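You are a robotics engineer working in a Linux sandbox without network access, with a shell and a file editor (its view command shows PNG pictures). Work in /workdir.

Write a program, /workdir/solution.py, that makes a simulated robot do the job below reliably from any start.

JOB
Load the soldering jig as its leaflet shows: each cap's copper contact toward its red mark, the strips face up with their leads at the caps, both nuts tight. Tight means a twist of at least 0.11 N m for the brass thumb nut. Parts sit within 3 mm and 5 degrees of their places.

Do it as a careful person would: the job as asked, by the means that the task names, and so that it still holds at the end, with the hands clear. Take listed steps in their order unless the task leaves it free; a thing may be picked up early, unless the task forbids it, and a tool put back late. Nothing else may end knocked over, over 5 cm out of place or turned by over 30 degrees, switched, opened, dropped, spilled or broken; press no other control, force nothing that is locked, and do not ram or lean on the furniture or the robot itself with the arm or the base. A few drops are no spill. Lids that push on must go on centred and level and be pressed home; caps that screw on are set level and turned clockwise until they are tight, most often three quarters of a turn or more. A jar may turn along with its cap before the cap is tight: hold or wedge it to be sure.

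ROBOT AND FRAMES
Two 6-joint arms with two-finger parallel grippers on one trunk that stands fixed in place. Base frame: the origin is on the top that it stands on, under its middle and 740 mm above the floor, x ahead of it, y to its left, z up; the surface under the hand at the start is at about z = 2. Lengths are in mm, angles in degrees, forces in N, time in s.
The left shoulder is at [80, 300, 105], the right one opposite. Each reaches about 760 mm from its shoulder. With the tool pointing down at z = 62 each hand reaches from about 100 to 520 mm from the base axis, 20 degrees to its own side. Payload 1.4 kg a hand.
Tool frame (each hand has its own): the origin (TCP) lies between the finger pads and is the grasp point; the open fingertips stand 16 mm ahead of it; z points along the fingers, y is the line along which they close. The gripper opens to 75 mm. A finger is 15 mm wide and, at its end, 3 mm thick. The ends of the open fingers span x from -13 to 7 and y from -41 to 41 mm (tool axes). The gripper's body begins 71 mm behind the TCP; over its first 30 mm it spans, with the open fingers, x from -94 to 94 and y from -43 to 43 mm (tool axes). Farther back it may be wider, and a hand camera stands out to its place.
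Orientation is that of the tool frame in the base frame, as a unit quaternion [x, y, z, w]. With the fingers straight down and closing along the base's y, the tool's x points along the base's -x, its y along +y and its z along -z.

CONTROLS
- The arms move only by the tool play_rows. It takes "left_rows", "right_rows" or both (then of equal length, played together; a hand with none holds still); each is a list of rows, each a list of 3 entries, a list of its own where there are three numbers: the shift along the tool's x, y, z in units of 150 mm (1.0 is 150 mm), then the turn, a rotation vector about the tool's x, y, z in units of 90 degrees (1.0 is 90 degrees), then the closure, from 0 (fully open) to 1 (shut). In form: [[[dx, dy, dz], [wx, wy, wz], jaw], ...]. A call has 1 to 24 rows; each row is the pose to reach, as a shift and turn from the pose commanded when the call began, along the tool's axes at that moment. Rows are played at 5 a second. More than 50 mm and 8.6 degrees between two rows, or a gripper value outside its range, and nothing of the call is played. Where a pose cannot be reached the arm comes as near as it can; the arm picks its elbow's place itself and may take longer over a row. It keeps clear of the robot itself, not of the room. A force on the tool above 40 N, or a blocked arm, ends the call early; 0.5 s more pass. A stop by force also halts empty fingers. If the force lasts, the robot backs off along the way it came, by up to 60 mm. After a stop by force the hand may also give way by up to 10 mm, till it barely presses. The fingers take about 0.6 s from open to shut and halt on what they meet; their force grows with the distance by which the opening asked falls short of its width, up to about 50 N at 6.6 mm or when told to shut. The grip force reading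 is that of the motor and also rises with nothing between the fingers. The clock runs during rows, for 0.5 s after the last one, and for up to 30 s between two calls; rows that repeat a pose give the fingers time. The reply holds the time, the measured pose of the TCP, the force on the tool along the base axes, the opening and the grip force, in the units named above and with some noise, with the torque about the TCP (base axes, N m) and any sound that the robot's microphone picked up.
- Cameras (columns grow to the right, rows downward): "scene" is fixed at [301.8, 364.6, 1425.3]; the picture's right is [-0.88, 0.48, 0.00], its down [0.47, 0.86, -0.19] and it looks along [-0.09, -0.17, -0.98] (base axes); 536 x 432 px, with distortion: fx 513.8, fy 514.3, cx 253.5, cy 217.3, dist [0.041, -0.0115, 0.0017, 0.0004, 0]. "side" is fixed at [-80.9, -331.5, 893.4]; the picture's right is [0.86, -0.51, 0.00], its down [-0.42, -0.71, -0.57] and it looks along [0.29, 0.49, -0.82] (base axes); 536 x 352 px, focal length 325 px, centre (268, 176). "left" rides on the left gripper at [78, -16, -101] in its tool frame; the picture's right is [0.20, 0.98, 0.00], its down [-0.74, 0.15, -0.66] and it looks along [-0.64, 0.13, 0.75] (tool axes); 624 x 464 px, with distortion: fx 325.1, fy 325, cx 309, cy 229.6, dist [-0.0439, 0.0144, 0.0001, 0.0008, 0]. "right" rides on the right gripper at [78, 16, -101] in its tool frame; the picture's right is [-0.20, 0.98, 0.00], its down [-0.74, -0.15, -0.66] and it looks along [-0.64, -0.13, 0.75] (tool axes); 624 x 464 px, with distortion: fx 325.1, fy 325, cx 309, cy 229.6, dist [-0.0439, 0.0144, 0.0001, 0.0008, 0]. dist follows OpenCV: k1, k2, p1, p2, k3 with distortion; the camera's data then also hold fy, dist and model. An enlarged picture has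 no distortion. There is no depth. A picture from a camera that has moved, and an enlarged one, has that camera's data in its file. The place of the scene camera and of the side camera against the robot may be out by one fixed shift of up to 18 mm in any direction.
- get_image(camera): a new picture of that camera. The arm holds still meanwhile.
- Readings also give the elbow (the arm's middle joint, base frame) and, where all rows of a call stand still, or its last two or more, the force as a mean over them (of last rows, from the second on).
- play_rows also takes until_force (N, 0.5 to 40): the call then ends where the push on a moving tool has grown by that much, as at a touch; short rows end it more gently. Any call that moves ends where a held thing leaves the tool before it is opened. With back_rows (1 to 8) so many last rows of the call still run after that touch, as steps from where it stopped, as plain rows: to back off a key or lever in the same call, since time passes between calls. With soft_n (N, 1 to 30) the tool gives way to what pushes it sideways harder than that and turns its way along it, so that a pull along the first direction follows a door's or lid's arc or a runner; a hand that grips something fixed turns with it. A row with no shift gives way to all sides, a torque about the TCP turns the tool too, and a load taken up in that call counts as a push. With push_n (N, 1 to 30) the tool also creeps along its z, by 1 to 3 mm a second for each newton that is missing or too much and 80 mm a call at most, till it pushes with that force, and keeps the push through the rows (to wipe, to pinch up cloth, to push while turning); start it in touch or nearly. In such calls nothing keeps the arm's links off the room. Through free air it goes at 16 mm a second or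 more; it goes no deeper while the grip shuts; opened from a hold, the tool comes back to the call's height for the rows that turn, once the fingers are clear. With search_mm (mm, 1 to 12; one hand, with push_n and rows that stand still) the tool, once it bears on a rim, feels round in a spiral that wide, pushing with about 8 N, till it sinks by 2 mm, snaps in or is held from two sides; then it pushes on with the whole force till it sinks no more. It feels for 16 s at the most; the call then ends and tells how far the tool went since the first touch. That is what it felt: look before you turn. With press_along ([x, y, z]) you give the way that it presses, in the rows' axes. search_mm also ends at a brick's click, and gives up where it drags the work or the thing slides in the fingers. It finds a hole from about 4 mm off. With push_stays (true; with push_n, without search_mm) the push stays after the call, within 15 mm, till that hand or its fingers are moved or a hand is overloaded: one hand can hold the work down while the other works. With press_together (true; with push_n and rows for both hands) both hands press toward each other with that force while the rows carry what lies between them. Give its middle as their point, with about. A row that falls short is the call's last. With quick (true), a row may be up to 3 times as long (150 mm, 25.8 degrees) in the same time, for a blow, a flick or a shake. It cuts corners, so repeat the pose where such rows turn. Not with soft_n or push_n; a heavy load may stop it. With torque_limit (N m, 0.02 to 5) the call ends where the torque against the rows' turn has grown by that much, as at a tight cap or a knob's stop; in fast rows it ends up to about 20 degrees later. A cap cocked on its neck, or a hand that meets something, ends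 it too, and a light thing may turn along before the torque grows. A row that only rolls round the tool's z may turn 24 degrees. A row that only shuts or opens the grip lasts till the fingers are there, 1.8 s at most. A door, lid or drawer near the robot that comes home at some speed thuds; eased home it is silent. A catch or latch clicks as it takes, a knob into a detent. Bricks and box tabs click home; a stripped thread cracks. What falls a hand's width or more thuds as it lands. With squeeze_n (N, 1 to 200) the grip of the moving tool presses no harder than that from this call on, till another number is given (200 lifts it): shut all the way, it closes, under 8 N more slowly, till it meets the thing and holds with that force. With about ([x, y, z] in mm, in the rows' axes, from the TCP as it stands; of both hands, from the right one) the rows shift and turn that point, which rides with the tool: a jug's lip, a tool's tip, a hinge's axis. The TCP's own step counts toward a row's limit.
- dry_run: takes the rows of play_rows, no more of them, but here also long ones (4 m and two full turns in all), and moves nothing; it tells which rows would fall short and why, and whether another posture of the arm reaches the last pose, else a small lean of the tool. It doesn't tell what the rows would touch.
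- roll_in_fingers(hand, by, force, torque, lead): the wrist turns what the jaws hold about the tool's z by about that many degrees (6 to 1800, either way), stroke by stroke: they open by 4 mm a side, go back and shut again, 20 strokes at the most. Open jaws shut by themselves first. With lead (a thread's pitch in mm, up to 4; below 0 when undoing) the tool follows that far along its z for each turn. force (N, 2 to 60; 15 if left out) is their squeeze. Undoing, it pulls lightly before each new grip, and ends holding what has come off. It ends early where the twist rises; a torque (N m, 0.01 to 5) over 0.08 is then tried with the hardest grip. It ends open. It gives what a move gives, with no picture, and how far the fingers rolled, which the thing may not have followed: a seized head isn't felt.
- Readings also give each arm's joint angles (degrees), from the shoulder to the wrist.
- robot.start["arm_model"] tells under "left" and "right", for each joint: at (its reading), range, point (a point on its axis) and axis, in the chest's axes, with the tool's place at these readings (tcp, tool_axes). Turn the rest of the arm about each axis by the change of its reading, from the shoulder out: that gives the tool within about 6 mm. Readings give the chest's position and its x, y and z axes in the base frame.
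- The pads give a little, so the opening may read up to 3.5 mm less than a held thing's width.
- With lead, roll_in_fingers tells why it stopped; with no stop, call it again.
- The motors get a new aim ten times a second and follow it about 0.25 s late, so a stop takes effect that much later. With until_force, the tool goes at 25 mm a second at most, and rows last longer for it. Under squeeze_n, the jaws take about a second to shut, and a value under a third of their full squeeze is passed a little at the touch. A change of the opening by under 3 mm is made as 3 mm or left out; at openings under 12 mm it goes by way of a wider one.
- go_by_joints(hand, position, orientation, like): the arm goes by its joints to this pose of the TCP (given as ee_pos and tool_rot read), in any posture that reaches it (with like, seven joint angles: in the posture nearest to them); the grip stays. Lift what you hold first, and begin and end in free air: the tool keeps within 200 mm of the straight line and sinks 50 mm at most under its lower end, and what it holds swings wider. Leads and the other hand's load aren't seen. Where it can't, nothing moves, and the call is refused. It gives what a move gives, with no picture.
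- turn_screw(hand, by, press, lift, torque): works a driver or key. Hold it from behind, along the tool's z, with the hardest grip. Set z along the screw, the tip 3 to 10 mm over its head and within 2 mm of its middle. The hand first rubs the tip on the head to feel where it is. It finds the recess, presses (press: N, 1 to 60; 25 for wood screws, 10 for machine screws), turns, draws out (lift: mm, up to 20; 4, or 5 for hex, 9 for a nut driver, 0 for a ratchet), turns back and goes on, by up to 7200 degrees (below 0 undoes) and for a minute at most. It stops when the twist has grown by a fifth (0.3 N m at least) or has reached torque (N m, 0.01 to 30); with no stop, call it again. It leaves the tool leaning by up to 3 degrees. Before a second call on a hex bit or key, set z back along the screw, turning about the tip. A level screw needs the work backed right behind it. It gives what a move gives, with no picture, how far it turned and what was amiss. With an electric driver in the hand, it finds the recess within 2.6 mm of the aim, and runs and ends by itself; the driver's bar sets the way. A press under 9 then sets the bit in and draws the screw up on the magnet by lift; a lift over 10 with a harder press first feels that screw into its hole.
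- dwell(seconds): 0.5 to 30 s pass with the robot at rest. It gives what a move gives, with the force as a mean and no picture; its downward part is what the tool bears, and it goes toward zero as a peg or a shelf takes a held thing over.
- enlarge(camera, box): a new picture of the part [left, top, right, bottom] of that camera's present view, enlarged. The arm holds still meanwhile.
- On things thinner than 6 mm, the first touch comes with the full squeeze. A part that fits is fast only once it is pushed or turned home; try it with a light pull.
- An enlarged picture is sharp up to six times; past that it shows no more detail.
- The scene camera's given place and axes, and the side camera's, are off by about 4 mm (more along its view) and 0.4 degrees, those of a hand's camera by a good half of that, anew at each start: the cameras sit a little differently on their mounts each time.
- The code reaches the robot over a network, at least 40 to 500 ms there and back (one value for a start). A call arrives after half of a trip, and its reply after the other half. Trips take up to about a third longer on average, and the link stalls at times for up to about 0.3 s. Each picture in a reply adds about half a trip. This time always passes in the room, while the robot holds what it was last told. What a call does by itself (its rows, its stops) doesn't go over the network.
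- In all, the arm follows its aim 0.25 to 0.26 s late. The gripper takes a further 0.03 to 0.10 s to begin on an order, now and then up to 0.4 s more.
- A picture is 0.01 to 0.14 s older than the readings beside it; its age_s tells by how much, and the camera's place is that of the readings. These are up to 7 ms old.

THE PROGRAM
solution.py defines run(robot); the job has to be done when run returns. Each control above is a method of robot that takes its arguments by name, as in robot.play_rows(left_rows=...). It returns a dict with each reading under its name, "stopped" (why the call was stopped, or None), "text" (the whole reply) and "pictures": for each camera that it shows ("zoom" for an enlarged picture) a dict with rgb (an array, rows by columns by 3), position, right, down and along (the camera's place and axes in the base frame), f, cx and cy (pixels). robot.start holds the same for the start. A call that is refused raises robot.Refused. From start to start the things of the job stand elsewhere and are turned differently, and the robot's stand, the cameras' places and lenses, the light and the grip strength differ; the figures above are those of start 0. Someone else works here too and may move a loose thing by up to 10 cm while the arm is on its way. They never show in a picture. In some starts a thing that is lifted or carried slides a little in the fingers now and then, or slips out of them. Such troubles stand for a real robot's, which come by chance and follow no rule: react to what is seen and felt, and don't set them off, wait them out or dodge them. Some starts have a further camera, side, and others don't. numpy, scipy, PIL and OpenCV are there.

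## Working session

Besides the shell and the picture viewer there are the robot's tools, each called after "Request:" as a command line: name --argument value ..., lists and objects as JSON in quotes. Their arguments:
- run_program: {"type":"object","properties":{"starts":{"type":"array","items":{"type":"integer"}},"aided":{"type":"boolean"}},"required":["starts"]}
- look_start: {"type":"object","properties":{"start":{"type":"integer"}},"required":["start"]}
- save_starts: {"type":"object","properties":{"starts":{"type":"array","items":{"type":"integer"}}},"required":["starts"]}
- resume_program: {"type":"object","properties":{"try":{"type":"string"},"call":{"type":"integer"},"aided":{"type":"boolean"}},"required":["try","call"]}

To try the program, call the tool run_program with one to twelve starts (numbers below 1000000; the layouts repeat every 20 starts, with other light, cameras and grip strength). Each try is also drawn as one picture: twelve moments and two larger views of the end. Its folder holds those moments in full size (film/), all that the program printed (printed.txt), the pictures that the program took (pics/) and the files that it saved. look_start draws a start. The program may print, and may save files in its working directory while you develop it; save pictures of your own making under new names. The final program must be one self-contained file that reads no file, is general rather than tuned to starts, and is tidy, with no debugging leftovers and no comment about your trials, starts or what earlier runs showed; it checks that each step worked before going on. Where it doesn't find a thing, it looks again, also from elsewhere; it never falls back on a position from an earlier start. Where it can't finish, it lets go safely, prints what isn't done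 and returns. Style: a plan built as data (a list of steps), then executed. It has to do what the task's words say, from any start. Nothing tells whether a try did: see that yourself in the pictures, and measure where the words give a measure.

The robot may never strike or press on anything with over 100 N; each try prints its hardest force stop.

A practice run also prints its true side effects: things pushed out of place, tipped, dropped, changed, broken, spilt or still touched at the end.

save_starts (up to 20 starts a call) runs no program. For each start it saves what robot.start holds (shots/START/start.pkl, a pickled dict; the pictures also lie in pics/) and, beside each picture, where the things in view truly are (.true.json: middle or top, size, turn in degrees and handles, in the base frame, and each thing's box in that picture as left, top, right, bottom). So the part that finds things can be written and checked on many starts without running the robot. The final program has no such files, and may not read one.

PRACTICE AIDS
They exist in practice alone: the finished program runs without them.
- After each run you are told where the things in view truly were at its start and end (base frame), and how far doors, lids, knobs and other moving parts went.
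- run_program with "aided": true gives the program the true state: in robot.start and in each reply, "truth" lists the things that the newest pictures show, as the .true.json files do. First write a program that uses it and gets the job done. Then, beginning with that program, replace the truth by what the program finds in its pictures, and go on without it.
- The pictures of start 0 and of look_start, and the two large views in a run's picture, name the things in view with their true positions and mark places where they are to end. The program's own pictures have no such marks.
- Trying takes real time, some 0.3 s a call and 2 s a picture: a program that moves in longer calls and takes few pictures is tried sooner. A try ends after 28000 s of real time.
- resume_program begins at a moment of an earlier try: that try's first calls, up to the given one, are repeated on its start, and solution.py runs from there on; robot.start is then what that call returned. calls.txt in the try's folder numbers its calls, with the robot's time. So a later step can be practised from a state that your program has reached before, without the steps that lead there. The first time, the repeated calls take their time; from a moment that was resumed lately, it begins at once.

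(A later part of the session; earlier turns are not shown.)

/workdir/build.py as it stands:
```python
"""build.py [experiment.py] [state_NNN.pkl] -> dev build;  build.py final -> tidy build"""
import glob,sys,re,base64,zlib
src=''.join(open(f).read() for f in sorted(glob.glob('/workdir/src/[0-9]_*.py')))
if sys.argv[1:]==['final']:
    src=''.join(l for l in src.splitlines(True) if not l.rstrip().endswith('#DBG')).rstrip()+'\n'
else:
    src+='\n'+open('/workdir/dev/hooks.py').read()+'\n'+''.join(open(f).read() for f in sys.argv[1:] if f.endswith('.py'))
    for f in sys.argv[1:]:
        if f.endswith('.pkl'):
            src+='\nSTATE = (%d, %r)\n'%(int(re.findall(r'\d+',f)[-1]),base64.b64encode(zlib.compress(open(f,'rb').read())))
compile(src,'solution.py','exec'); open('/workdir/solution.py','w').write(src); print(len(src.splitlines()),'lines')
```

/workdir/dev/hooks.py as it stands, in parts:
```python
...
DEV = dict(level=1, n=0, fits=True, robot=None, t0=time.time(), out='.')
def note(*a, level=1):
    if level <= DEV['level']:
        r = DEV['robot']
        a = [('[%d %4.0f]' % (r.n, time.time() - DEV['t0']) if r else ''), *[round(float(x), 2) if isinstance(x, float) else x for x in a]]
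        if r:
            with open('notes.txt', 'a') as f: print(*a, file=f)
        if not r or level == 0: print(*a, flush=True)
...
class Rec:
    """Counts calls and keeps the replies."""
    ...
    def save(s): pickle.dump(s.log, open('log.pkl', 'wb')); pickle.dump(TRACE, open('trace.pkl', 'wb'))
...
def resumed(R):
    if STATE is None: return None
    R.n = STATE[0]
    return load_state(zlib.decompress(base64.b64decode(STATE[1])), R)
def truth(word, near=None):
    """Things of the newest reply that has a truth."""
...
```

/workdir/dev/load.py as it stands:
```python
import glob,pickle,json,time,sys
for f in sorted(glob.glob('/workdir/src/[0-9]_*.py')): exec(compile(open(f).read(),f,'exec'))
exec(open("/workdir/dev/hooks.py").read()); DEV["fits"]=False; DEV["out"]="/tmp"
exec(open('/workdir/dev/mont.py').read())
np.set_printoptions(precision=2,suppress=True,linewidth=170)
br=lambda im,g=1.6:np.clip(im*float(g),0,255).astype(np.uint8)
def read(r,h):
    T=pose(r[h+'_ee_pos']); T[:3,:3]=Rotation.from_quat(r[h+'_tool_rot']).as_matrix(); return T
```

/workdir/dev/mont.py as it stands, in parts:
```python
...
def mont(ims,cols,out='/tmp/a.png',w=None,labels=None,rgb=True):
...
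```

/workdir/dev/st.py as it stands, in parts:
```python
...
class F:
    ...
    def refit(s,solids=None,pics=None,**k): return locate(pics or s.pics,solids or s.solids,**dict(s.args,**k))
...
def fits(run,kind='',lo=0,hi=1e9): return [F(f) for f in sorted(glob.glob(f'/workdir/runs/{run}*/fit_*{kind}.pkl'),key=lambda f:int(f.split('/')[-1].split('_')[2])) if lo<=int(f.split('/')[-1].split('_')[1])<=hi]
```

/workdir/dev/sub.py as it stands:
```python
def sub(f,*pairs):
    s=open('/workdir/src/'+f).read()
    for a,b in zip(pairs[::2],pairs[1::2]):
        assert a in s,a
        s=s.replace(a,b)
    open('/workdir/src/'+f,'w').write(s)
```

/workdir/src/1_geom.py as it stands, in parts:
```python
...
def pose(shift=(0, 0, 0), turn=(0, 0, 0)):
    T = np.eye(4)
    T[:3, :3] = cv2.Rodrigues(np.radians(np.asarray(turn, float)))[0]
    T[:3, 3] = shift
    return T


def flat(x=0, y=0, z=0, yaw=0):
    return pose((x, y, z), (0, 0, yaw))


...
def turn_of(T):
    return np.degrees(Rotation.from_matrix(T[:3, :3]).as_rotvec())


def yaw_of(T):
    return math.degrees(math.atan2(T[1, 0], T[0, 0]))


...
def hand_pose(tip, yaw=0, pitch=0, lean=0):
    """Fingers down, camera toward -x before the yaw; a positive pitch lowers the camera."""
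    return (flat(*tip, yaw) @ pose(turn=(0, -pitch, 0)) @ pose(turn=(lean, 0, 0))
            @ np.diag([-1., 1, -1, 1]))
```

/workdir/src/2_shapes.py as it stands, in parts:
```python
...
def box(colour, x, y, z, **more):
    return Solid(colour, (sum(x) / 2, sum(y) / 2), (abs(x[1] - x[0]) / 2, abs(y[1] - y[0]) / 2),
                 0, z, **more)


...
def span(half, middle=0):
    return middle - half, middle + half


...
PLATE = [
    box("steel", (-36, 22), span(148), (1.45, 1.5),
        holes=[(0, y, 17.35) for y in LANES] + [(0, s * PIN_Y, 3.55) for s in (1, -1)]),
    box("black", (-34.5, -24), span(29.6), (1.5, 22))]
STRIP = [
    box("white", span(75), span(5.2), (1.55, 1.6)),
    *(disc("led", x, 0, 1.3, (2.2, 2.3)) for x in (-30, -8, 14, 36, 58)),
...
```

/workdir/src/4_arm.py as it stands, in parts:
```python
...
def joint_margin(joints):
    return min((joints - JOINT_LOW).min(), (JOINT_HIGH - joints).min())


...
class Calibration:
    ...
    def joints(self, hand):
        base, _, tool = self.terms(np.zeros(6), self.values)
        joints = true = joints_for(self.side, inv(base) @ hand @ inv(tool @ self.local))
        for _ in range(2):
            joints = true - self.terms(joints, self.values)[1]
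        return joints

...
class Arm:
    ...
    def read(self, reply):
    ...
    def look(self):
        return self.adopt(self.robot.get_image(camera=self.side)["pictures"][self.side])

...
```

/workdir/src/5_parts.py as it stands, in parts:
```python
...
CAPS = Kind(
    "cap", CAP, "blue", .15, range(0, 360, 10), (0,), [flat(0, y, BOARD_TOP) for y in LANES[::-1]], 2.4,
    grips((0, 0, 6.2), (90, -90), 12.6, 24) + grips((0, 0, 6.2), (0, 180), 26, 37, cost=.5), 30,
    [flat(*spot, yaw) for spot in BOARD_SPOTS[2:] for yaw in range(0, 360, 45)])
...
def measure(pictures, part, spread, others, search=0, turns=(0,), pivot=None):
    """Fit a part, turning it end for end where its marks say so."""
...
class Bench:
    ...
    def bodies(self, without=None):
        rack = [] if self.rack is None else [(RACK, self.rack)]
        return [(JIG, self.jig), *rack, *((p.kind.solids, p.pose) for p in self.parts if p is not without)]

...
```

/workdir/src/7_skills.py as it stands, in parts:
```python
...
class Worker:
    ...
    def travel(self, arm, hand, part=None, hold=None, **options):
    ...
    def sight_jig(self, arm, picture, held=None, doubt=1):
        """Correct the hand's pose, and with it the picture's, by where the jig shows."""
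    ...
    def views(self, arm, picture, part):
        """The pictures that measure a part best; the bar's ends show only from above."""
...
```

View /tmp/a.png

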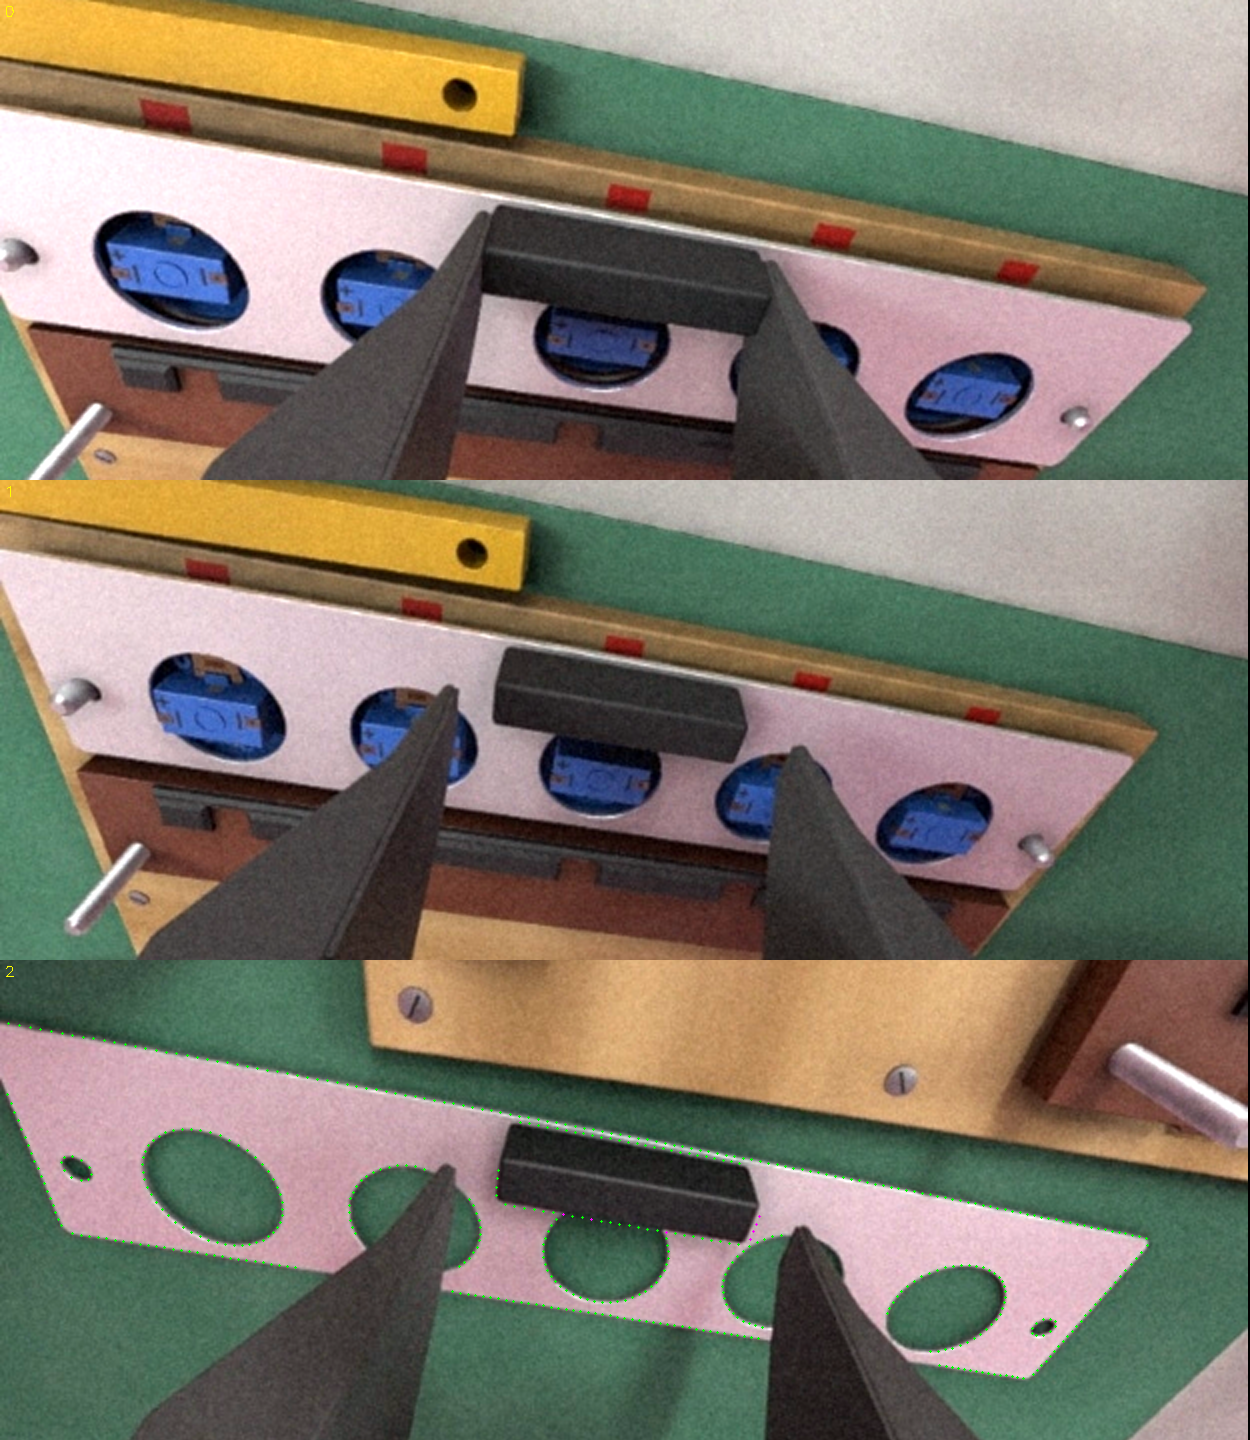

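```bash
cd /workdir && grep -v 'settle\|route' runs/016*/notes.txt | sed -n 2,36p | cut -c1-130; cat > /tmp/t.py <<'EOF'
exec(open('dev/st.py').read())
S={f.n:f for f in fits('017','PLATE')}
for z0,top,hx in ((1.45,22,(-34.5,-24)),(0,22,(-34.5,-24)),(0,21.5,(-34.2,-24.2)),(0,21,(-34,-24))):
    P=[box("steel",(-36,22),span(148),(z0,1.5),holes=PLATE[0].holes),box("black",hx,span(29.6),(1.5,top))]
    for n in (239,242,252,255):
        f=S[n].refit(P,spread=(5,5,5,5,5,5)); print(z0,top,n,f.pose[:3,3],turn_of(flat(yaw=-yaw_of(f.pose))@f.pose),round(f.share,2))
EOF
OPENBLAS_NUM_THREADS=1 python3 /tmp/t.py
```

```text
[140   67]     looked cap [-0.13  1.04  0.4 ] [ 0.01 -0.05 -0.13] 0.79 98
[143   70]     looked cap [-0.19  0.2  -0.06] [0.18 0.05 0.38] 0.91 303
[148   74]     at grasp [-0.36  1.2  -0.82] [-0.38 -0.19  0.14] [0.0, -0.1, 1.5]
[150   76]     gripped 25.7 27.9 [-0.09 -1.1  -0.56] [0.4  0.09 0.01]
[153   82]     jig seen [0.44 0.44 1.15] [-0.01 -0.02 -0.05] 0.88 867
[154   83]     held [-0.77  0.09  1.79] [ 0.02 -0.72 -0.01] 0.65 170
[157   86]     jig seen [-0.43 -0.16 -0.66] [ 0.14 -0.06 -0.  ] 0.83 838
[158   87]     held [0.03 0.28 0.09] [-0.1  -0.22 -0.05] 0.6 157
[159   88]     above [-0.2  -1.79  7.05] [-8.03  0.38  0.13] [-2.28  1.11 -1.14]
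[159   88]       truth [([204.0, 139.0, 30.0], 180.0, 8, [20.0, 39.0])]
[160   93]     pressed [-0.9   0.61  0.22] [-0.06  0.38 -0.3 ] [-0.33  1.4   2.57]
[160   93]       truth [([204.0, 141.0, 23.0], 180.0, 2, [16.0, 30.0])]
[161   94]     jig seen [0.35 0.29 0.44] [-0.18  0.02  0.13] 0.84 777
[162   95]     held [ 0.08 -0.13 -0.25] [ 0.26  0.61 -0.01] 0.63 147
[162   95]     seen [-0.61  0.93  0.83] [-0.54  1.08 -0.25] [-0.33  1.4   2.57]
[162   95]       truth [([204.0, 141.0, 23.0], 180.0, 2, [16.0, 30.0])]
[166   98]     jig seen [ 0.41 -0.21 -0.57] [0.05 0.08 0.03] 0.85 844
[167   99]     left [-1.34  0.34  1.14] [ 0.9   2.3  -0.38] 0.71
[167   99]       truth [([204.0, 140.0, 22.0], 179.0, 4, [14.0, 30.0])]
[167   99] == checkpoint 167 cap
[167   99] move cap 3 left 0.5 [308.52 553.13   2.24] 26 0.0 True
[170  103]     looked cap [0.94 0.86 1.18] [ 0.06 -0.07 -0.32] 0.75 93
[176  108]     looked cap [-0.38  0.43  0.38] [-0.04  0.85 -0.1 ] 0.77 260
[180  111]     at grasp [ 0.57  0.92 -0.45] [-0.11 -0.   -0.16] [0.5, -0.4, 1.0]
[183  114]     gripped 25.6 28.0 [-0.02 -0.28  0.65] [-0.11 -0.   -0.01]
[186  121]     jig seen [0.3  0.06 0.93] [-0.06  0.02  0.01] 0.82 655
[187  122]     held [-0.95  0.13  1.56] [-0.08 -0.58 -0.38] 0.64 168
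[189  124]     jig seen [-0.32 -0.01 -0.66] [0.16 0.03 0.  ] 0.79 742
[190  125]     held [0.02 0.03 0.14] [ 0.   -0.17 -0.12] 0.65 172
[191  127]     above [-0.38 -1.22  7.17] [-7.75  0.1   0.01] [-1.74  0.27 -0.29]
[191  127]       truth [([204.0, 192.0, 29.0], 180.0, 8, [20.0, 39.0])]
[192  131]     pressed [ 1.13 -0.18 -1.02] [-0.13 -0.12 -0.08] [-1.45  0.92 -1.28]
[192  131]       truth [([205.0, 192.0, 21.0], 180.0, 1, [14.0, 28.0])]
[193  132]     jig seen [-0.19  0.04  0.22] [-0.08 -0.16 -0.06] 0.81 619
[194  133]     held [-0.01  0.03  0.04] [-0.11  0.29 -0.03] 0.53 121
1.45 22 239 [363.65 359.42   2.71] [ 0.07 -0.63  0.  ] 0.99
1.45 22 242 [363.34 359.28   3.37] [ 0.02 -0.59  0.  ] 0.99
1.45 22 252 [220.78 143.94  48.94] [-0.19 -1.62 -0.  ] 0.73
1.45 22 255 [218.18 147.32  36.24] [ 0.31  0.22 -0.  ] 0.73
0 22 239 [363.66 359.65   2.72] [ 0.05 -0.05  0.  ] 0.94
0 22 242 [363.4  359.58   3.36] [ 0.02  0.12 -0.  ] 0.91
0 22 252 [221.12 143.84  49.05] [-0.18 -0.47 -0.  ] 0.9
0 22 255 [218.68 147.21  36.11] [ 0.3   1.26 -0.  ] 0.93
0 21.5 239 [363.66 359.65   2.72] [ 0.05 -0.11  0.  ] 0.96
0 21.5 242 [363.41 359.6    3.35] [ 0.03  0.15 -0.  ] 0.93
0 21.5 252 [221.14 143.84  49.02] [-0.16 -0.57 -0.  ] 0.92
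0 21.5 255 [218.73 147.21  36.02] [ 0.33  1.11 -0.  ] 0.96
0 21 239 [363.66 359.66   2.71] [ 0.06 -0.08  0.  ] 0.96
0 21 242 [363.42 359.61   3.35] [ 0.03  0.17 -0.  ] 0.89
0 21 252 [221.14 143.84  49.01] [-0.16 -0.59 -0.  ] 0.92
0 21 255 [218.67 147.2   36.09] [ 0.31  1.2  -0.  ] 0.97
```

```bash
cd /workdir && python3 - <<'EOF'
exec(open('dev/sub.py').read())
sub('2_shapes.py','span(148), (1.45, 1.5),','span(148), (0, 1.5),','(-34.5, -24), span(29.6), (1.5, 22)','(-34.2, -24.2), span(29.6), (1.5, 21.5)',
'box("white", span(75), span(5.2), (1.55, 1.6))','box("white", span(75), span(5.32), (1.55, 1.6))')
EOF
cat > dev/x4.py <<'EOF'
def run(robot):
    R = Rec(robot, False); DEV['level'] = 1
    try:
        w = resumed(R); b = w.bench; arm = w.arms[0]
        for seat in (3, 2, 4):
            p = next(p for p in b.parts if p.kind is CAPS and p.seat == seat)
            for yaw, pitch in ((0, 0), (-45, 15), (-90, 0), (45, -15), (90, 0), (-135, 0), (135, 0), (180, 0))[:8 if seat < 4 else 5]:
                hand = p.pose @ hand_pose((0, 0, 22), yaw, pitch)
                if joint_margin(arm.calibration.joints(hand)) < 3: continue
                w.travel(arm, hand, heights=(65,)); picture = arm.look(); w.sight_jig(arm, picture)
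                fit = measure(w.views(arm, picture, p), p, (3, 3, 2, 3, 3, 4), b.bodies(p), 5)
                note(seat, yaw, pitch, (inv(p.pose) @ fit.pose)[:3, 3], turn_of(inv(p.pose) @ fit.pose), fit.share, truth('cap', p.pose[:3, 3] - (13, 6, 0)))
    except Exception: note(traceback.format_exc(), level=0)
    finally: R.save()
EOF
python3 build.py dev/x4.py runs/016_start0/state_236.pkl
```

```text
1457 lines
```

Request:
resume_program --try "016_start0" --call 236 --aided true

```text
start 0: the program ran to its end; ended at 320 s after 3 calls; force stops 0; side effects: none; picture: runs/018_start0/film.png
truly, at the start (base frame, mm): blue switch cap middle [200.0, 445.0, 8.0], turned -156.0 degrees; short led strip middle [259.0, -114.0, 27.0], turned 180.0 degrees; blue switch cap middle [201.0, 519.0, 8.0], turned 29.0 degrees; short led strip middle [259.0, -145.0, 27.0], turned 180.0 degrees; blue switch cap middle [279.0, 451.0, 8.0], turned 150.0 degrees; short led strip middle [259.0, -176.0, 27.0], turned 180.0 degrees; blue switch cap middle [296.0, 547.0, 8.0], turned 127.0 degrees; short led strip middle [259.0, -207.0, 27.0], turned 180.0 degrees; blue switch cap middle [503.0, 451.0, 8.0], turned 47.0 degrees; short led strip middle [259.0, -238.0, 27.0], turned 180.0 degrees; keeper plate middle [350.0, 346.0, 13.0], turned -3.0 degrees; pressure bar middle [158.0, -35.0, 9.0], turned -88.0 degrees; brass thumb nut middle [367.0, -42.0, 9.0], turned -167.0 degrees; brass thumb nut middle [430.0, -183.0, 9.0], turned 161.0 degrees; scrap tray middle [265.0, -420.0, 16.0], turned -87.0 degrees; jig leaflet middle [546.0, 74.0, 135.0], turned -86.0 degrees
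truly, at the end (base frame, mm): blue switch cap middle [205.0, 88.0, 20.0], turned -180.0 degrees; short led strip middle [259.0, -114.0, 27.0], turned 180.0 degrees; blue switch cap middle [205.0, 36.0, 20.0], turned 180.0 degrees; short led strip middle [259.0, -145.0, 27.0], turned 180.0 degrees; blue switch cap middle [204.0, 140.0, 22.0], turned 179.0 degrees; short led strip middle [259.0, -176.0, 27.0], turned 180.0 degrees; blue switch cap middle [205.0, 192.0, 20.0], turned 180.0 degrees; short led strip middle [259.0, -207.0, 27.0], turned 180.0 degrees; blue switch cap middle [205.0, 244.0, 20.0], turned 180.0 degrees; short led strip middle [259.0, -238.0, 27.0], turned 180.0 degrees; keeper plate middle [350.0, 346.0, 13.0], turned -3.0 degrees; pressure bar middle [158.0, -35.0, 9.0], turned -88.0 degrees; brass thumb nut middle [367.0, -42.0, 9.0], turned -167.0 degrees; brass thumb nut middle [430.0, -183.0, 9.0], turned 161.0 degrees; reflector middle [275.0, -580.0, 144.0], turned -90.0 degrees; lens bezel middle [275.0, -580.0, 142.0], turned -90.0 degrees
[239    4] Traceback (most recent call last):
  File "solution.py", line 1451, in run
    w.travel(arm, hand, heights=(65,)); picture = arm.look(); w.sight_jig(arm, picture)
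    ~~~~~~~~^^^^^^^^^^^^^^^^^^^^^^^^^^
  File "solution.py", line 1179, in travel
    if not arm.follow(route_to(arm, hand, self.bench.room(part), round(arm.width), load, **options)):
                      ~~~~~~~~^^^^^^^^^^^^^^^^^^^^^^^^^^^^^^^^^^^^^^^^^^^^^^^^^^^^^^^^^^^^^^^^^^^^^
  File "solution.py", line 1133, in route_to
    raise Trouble(f"the {arm.side} arm has no clear way")
<run_path>.Trouble: the left arm has no clear way
```

```bash
cd /workdir && cat runs/018*/notes.txt | cut -c1-150;  cat > /tmp/t.py <<'EOF'
exec(open('dev/st.py').read())
S=fits('018','CAP')
mont([br(S[i].pics[0].rgb[90:370,160:460],1.8) for i in (0,1,2,3,6,8)],3,w=520)
EOF
OPENBLAS_NUM_THREADS=1 python3 /tmp/t.py
```

```text
[239    4] 3 0 0 [-0.64 -0.19  0.84] [-0.09  0.84  0.09] 0.83 [([205.0, 192.0, 20.0], 180.0, 0, [14.0, 27.0])]
[239    4] Traceback (most recent call last):
  File "solution.py", line 1451, in run
    w.travel(arm, hand, heights=(65,)); picture = arm.look(); w.sight_jig(arm, picture)
    ~~~~~~~~^^^^^^^^^^^^^^^^^^^^^^^^^^
  File "solution.py", line 1179, in travel
    if not arm.follow(route_to(arm, hand, self.bench.room(part), round(arm.width), load, **options)):
                      ~~~~~~~~^^^^^^^^^^^^^^^^^^^^^^^^^^^^^^^^^^^^^^^^^^^^^^^^^^^^^^^^^^^^^^^^^^^^^
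  File "solution.py", line 1133, in route_to
    raise Trouble(f"the {arm.side} arm has no clear way")
<run_path>.Trouble: the left arm has no clear way
Traceback (most recent call last):
  File "/tmp/t.py", line 3, in <module>
    mont([br(S[i].pics[0].rgb[90:370,160:460],1.8) for i in (0,1,2,3,6,8)],3,w=520)
             ~^^^
IndexError: list index out of range
```

View /tmp/a.png

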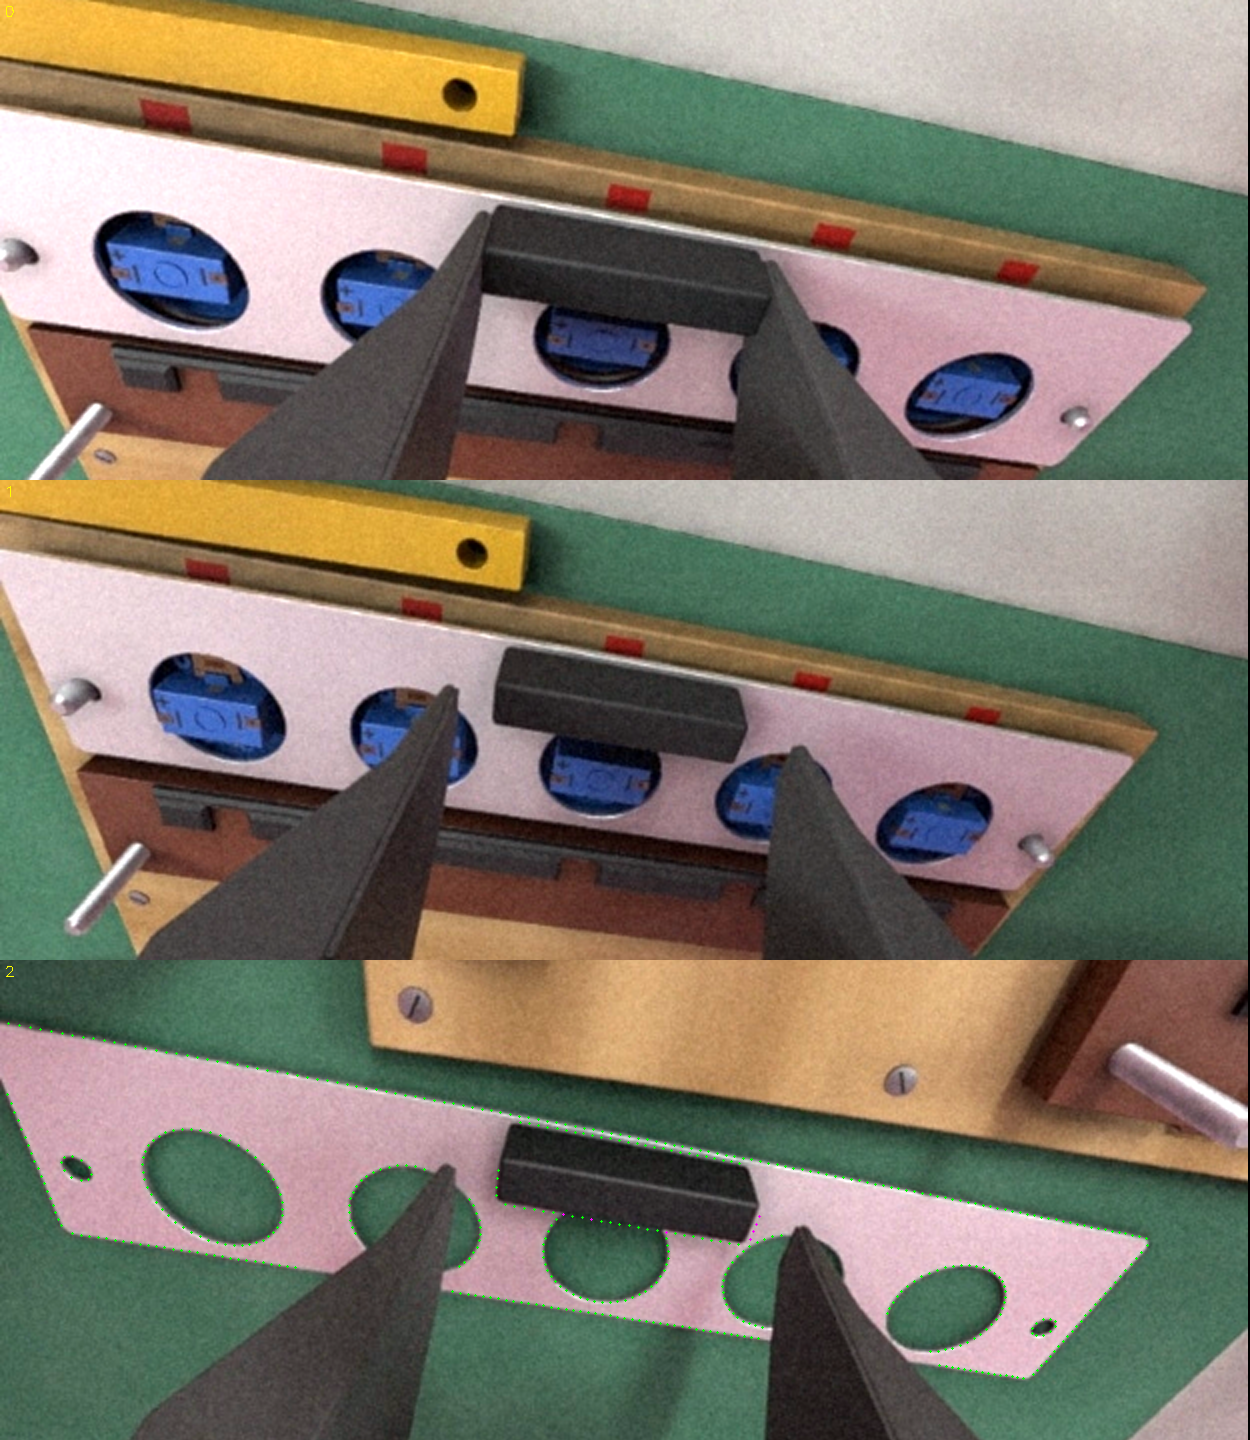

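```bash
cd /workdir; ls; ls src dev runs; wc -l src/*; cat build.py; cat src/1_geom.py src/2_shapes.py
```

```text
build.py
dev
pics
runs
shots
solution.py
src
start0
dev:
ba.py
base.py
cal0.py
e1.py
e2.py
e3.py
e4.py
e5.py
fake.py
fit0.py
hooks.py
jig0.py
l6.py
load.py
mont.py
plantest.py
st.py
sub.py
vis0.py
x1.py
x2.py
x3.py
x4.py

runs:
002_start11
003_start9
004_start11
005_start11
006_start11
007_start11
008_start1
008_start11
008_start5
009_start0
009_start1
009_start2
009_start3
009_start4
009_start5
009_start6
009_start7
009_start8
009_start9
010_start0
011_start0
012_start0
013_start0
014_start0
015_start0
016_start0
017_start0
018_start0

src:
1_geom.py
2_shapes.py
3_vision.py
4_arm.py
5_parts.py
6_plan.py
7_skills.py
   69 src/1_geom.py
  101 src/2_shapes.py
  319 src/3_vision.py
  280 src/4_arm.py
  220 src/5_parts.py
  147 src/6_plan.py
  216 src/7_skills.py
 1352 total
"""build.py [experiment.py] [state_NNN.pkl] -> dev build;  build.py final -> tidy build"""
import glob,sys,re,base64,zlib
src=''.join(open(f).read() for f in sorted(glob.glob('/workdir/src/[0-9]_*.py')))
if sys.argv[1:]==['final']:
    src=''.join(l for l in src.splitlines(True) if not l.rstrip().endswith('#DBG')).rstrip()+'\n'
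else:
    src+='\n'+open('/workdir/dev/hooks.py').read()+'\n'+''.join(open(f).read() for f in sys.argv[1:] if f.endswith('.py'))
    for f in sys.argv[1:]:
        if f.endswith('.pkl'):
            src+='\nSTATE = (%d, %r)\n'%(int(re.findall(r'\d+',f)[-1]),base64.b64encode(zlib.compress(open(f,'rb').read())))
compile(src,'solution.py','exec'); open('/workdir/solution.py','w').write(src); print(len(src.splitlines()),'lines')
"""Load the soldering jig: caps, keeper plate, strips, pressure bar and nuts.

The scene camera gives the layout. Each arm calibrates itself on the jig with its own
camera, and every part is measured again before it is taken, while it is held and after
it is let go. Lengths are in mm, angles in degrees, poses are 4 x 4 matrices.
"""
import functools
import itertools
import math
from dataclasses import dataclass

import cv2
import numpy as np
from numpy.linalg import inv, norm
from scipy.optimize import least_squares
from scipy.spatial.transform import Rotation


class Trouble(Exception):
    """A step did not go as planned."""


# ---------------------------------------------------------------------------- geometry

def pose(shift=(0, 0, 0), turn=(0, 0, 0)):
    T = np.eye(4)
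    T[:3, :3] = cv2.Rodrigues(np.radians(np.asarray(turn, float)))[0]
    T[:3, 3] = shift
    return T


def flat(x=0, y=0, z=0, yaw=0):
    return pose((x, y, z), (0, 0, yaw))


def raised(T, height):
    return flat(z=height) @ T


def turn_of(T):
    return np.degrees(Rotation.from_matrix(T[:3, :3]).as_rotvec())


def yaw_of(T):
    return math.degrees(math.atan2(T[1, 0], T[0, 0]))


def tilt_of(T):
    return math.degrees(math.acos(min(1, T[2, 2])))


def levelled(T):
    return flat(*T[:3, 3], yaw_of(T))


def apply(T, points):
    return np.asarray(points, float) @ T[:3, :3].T + T[:3, 3]


def unit(v):
    return v / (norm(v, axis=-1, keepdims=True) + 1e-9)


def hand_pose(tip, yaw=0, pitch=0, lean=0):
    """Fingers down, camera toward -x before the yaw; a positive pitch lowers the camera."""
    return (flat(*tip, yaw) @ pose(turn=(0, -pitch, 0)) @ pose(turn=(lean, 0, 0))
            @ np.diag([-1., 1, -1, 1]))


# ------------------------------------------------------------------------------ shapes

COLOURS = dict(
    mat=(58, 85, 65), table=(135, 120, 115), wood=(144, 102, 61), rail=(80, 45, 34),
    red=(155, 35, 29), black=(39, 35, 34), steel=(160, 135, 132), blue=(36, 68, 135),
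    copper=(115, 62, 48), navy=(22, 44, 92), white=(195, 180, 178), led=(190, 170, 80),
    yellow=(180, 125, 32), brass=(170, 105, 42), knurl=(55, 62, 18), hole=(35, 28, 12),
    paper=(190, 180, 170))
LOG_COLOURS = {name: np.log(np.array(rgb) + 12.) for name, rgb in COLOURS.items()}


@dataclass
class Solid:
    """An upright box (half sizes) or cylinder (radius), perhaps with round holes."""
    colour: str
    centre: tuple
    half: tuple
    radius: float
    z: tuple
    holes: tuple = ()
    sharp: bool = True      # whether its outline is good for measuring


def box(colour, x, y, z, **more):
    return Solid(colour, (sum(x) / 2, sum(y) / 2), (abs(x[1] - x[0]) / 2, abs(y[1] - y[0]) / 2),
                 0, z, **more)


def disc(colour, x, y, radius, z, **more):
    return Solid(colour, (x, y), (0, 0), radius, z, **more)


def span(half, middle=0):
    return middle - half, middle + half


def footprint(solids):
    """Length and width of a model's main body."""
    return 2 * (np.array(solids[0].half) + solids[0].radius)


# The jig's origin is on the table under its middle pocket; the red marks are toward -x.
LANES = (104, 52, 0, -52, -104)
MAT_TOP, BOARD_TOP, RACK_TOP, RAIL_TOP, PIN_TOP, STUD_TOP = 2, 14, 24, 25, 32, 55.5
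PIN_Y, STUD_X, STUD_Y = 138, 54, 135
TEETH = np.reshape([124.1, *(y + s * 5.5 for y in LANES for s in (1, -1)), -124.1], (-1, 2))
JIG = [
    box("wood", (-39.8, 201.5), span(159.8), (MAT_TOP, BOARD_TOP)),
    box("rail", (-29.2, 25), span(150), (BOARD_TOP, 16.4), holes=[(0, y, 21.35) for y in LANES]),
    box("rail", (25, 63.8), span(146), (BOARD_TOP, RAIL_TOP)),
    box("rail", (164.2, 185.8), span(132), (BOARD_TOP, RAIL_TOP)),
    box("black", (28.4, 29.6), span(124.1), (RAIL_TOP, 27.7)),
    box("black", (180.4, 183.9), span(124.1), (RAIL_TOP, 27.7)),
    box("paper", (189, 199), span(100), (BOARD_TOP, 14.1), sharp=False),
    *(box("black", x, y, (RAIL_TOP, 27)) for x in ((29.6, 40), (168, 180.4)) for y in TEETH),
    *(box("red", (-37.1, -31.1), span(5, y), (BOARD_TOP, 14.1)) for y in LANES),
    *(disc("steel", 0, s * PIN_Y, 2.5, (16.4, PIN_TOP), sharp=False) for s in (1, -1)),
    *(disc("steel", STUD_X, s * STUD_Y, 3, (RAIL_TOP, STUD_TOP), sharp=False) for s in (1, -1))]

# Each part has its origin in its underside and, in its seat, the axes of the jig.
CAP = [
    disc("blue", 0, 0, 20.9, (0, 1.7)),
    disc("blue", 0, 0, 19.9, (1.7, 3.5)),
    box("navy", span(6.3), span(13), (1.7, 12.25), sharp=False),
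    box("blue", span(6.3), span(13), (12.25, 12.3)),
    disc("navy", 0, 0, 17.8, (3.5, 3.55), sharp=False),
    box("copper", (-14.5, -9.6), span(6.1), (3.9, 4.2)),
    box("steel", (13.8, 14.5), (-8.2, .7), (4, 4.3)),
    *(box("copper", (s * .1, s * 3), (-s * 9.35, -s * 13.3), (12.3, 12.35)) for s in (1, -1))]
PLATE = [
    box("steel", (-36, 22), span(148), (0, 1.5),
        holes=[(0, y, 17.35) for y in LANES] + [(0, s * PIN_Y, 3.55) for s in (1, -1)]),
    box("black", (-34.2, -24.2), span(29.6), (1.5, 21.5))]
STRIP = [
    box("white", span(75), span(5.32), (1.55, 1.6)),
    *(disc("led", x, 0, 1.3, (2.2, 2.3)) for x in (-30, -8, 14, 36, 58)),
    box("red", (-100, -76), (-8, -5), (3, 4), sharp=False),
    box("black", (-100, -76), (5, 8), (3, 4), sharp=False)]
BAR = [
    box("yellow", span(7), span(147), (0, 14)),
    *(disc("hole", 0, s * STUD_Y, 3.6, (14, 14.05)) for s in (1, -1))]
NUT = [
    disc("knurl", 0, 0, 12.7, (0, 12.9), sharp=False),
    disc("brass", 0, 0, 12.6, (12.9, 13)),
    disc("hole", 0, 0, 3.2, (13, 13.05))]
RACK = [
    box("wood", (-64, 57), span(80), (MAT_TOP, 8)),
    *(box("wood", span(4, x), span(76), (8, RACK_TOP)) for x in (-51, 45))]

# A leaflet stands like a tent; its origin is the middle of its front foot.
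LEAFLET_WIDTH, LEAFLET_DEPTH, LEAFLET_HEIGHT, LEAFLET_RIDGE = 420, 193, 265, 135
LEAFLET = [box("paper", (LEAFLET_RIDGE * i / 12 - 8, LEAFLET_DEPTH + 8), span(LEAFLET_WIDTH / 2 + 10),
               (0, LEAFLET_HEIGHT * (i + 1) / 12 + 5)) for i in range(12)]
# The robot's own feet and post, and the neighbouring work places to either side of the jig.
ROBOT = [disc("black", 0, 0, 50, (0, 900)), *(disc("black", 60, s * 300, 55, (0, 170)) for s in (1, -1))]
NEIGHBOURS = [box("black", (220, 500), (490, 900), (0, 110)),
              box("black", (-15, 500), (-500, -900), (0, 40)),
              box("black", (10, 500), (-680, -900), (0, 170)),
              box("black", (240, 500), (-490, -900), (0, 275))]
```

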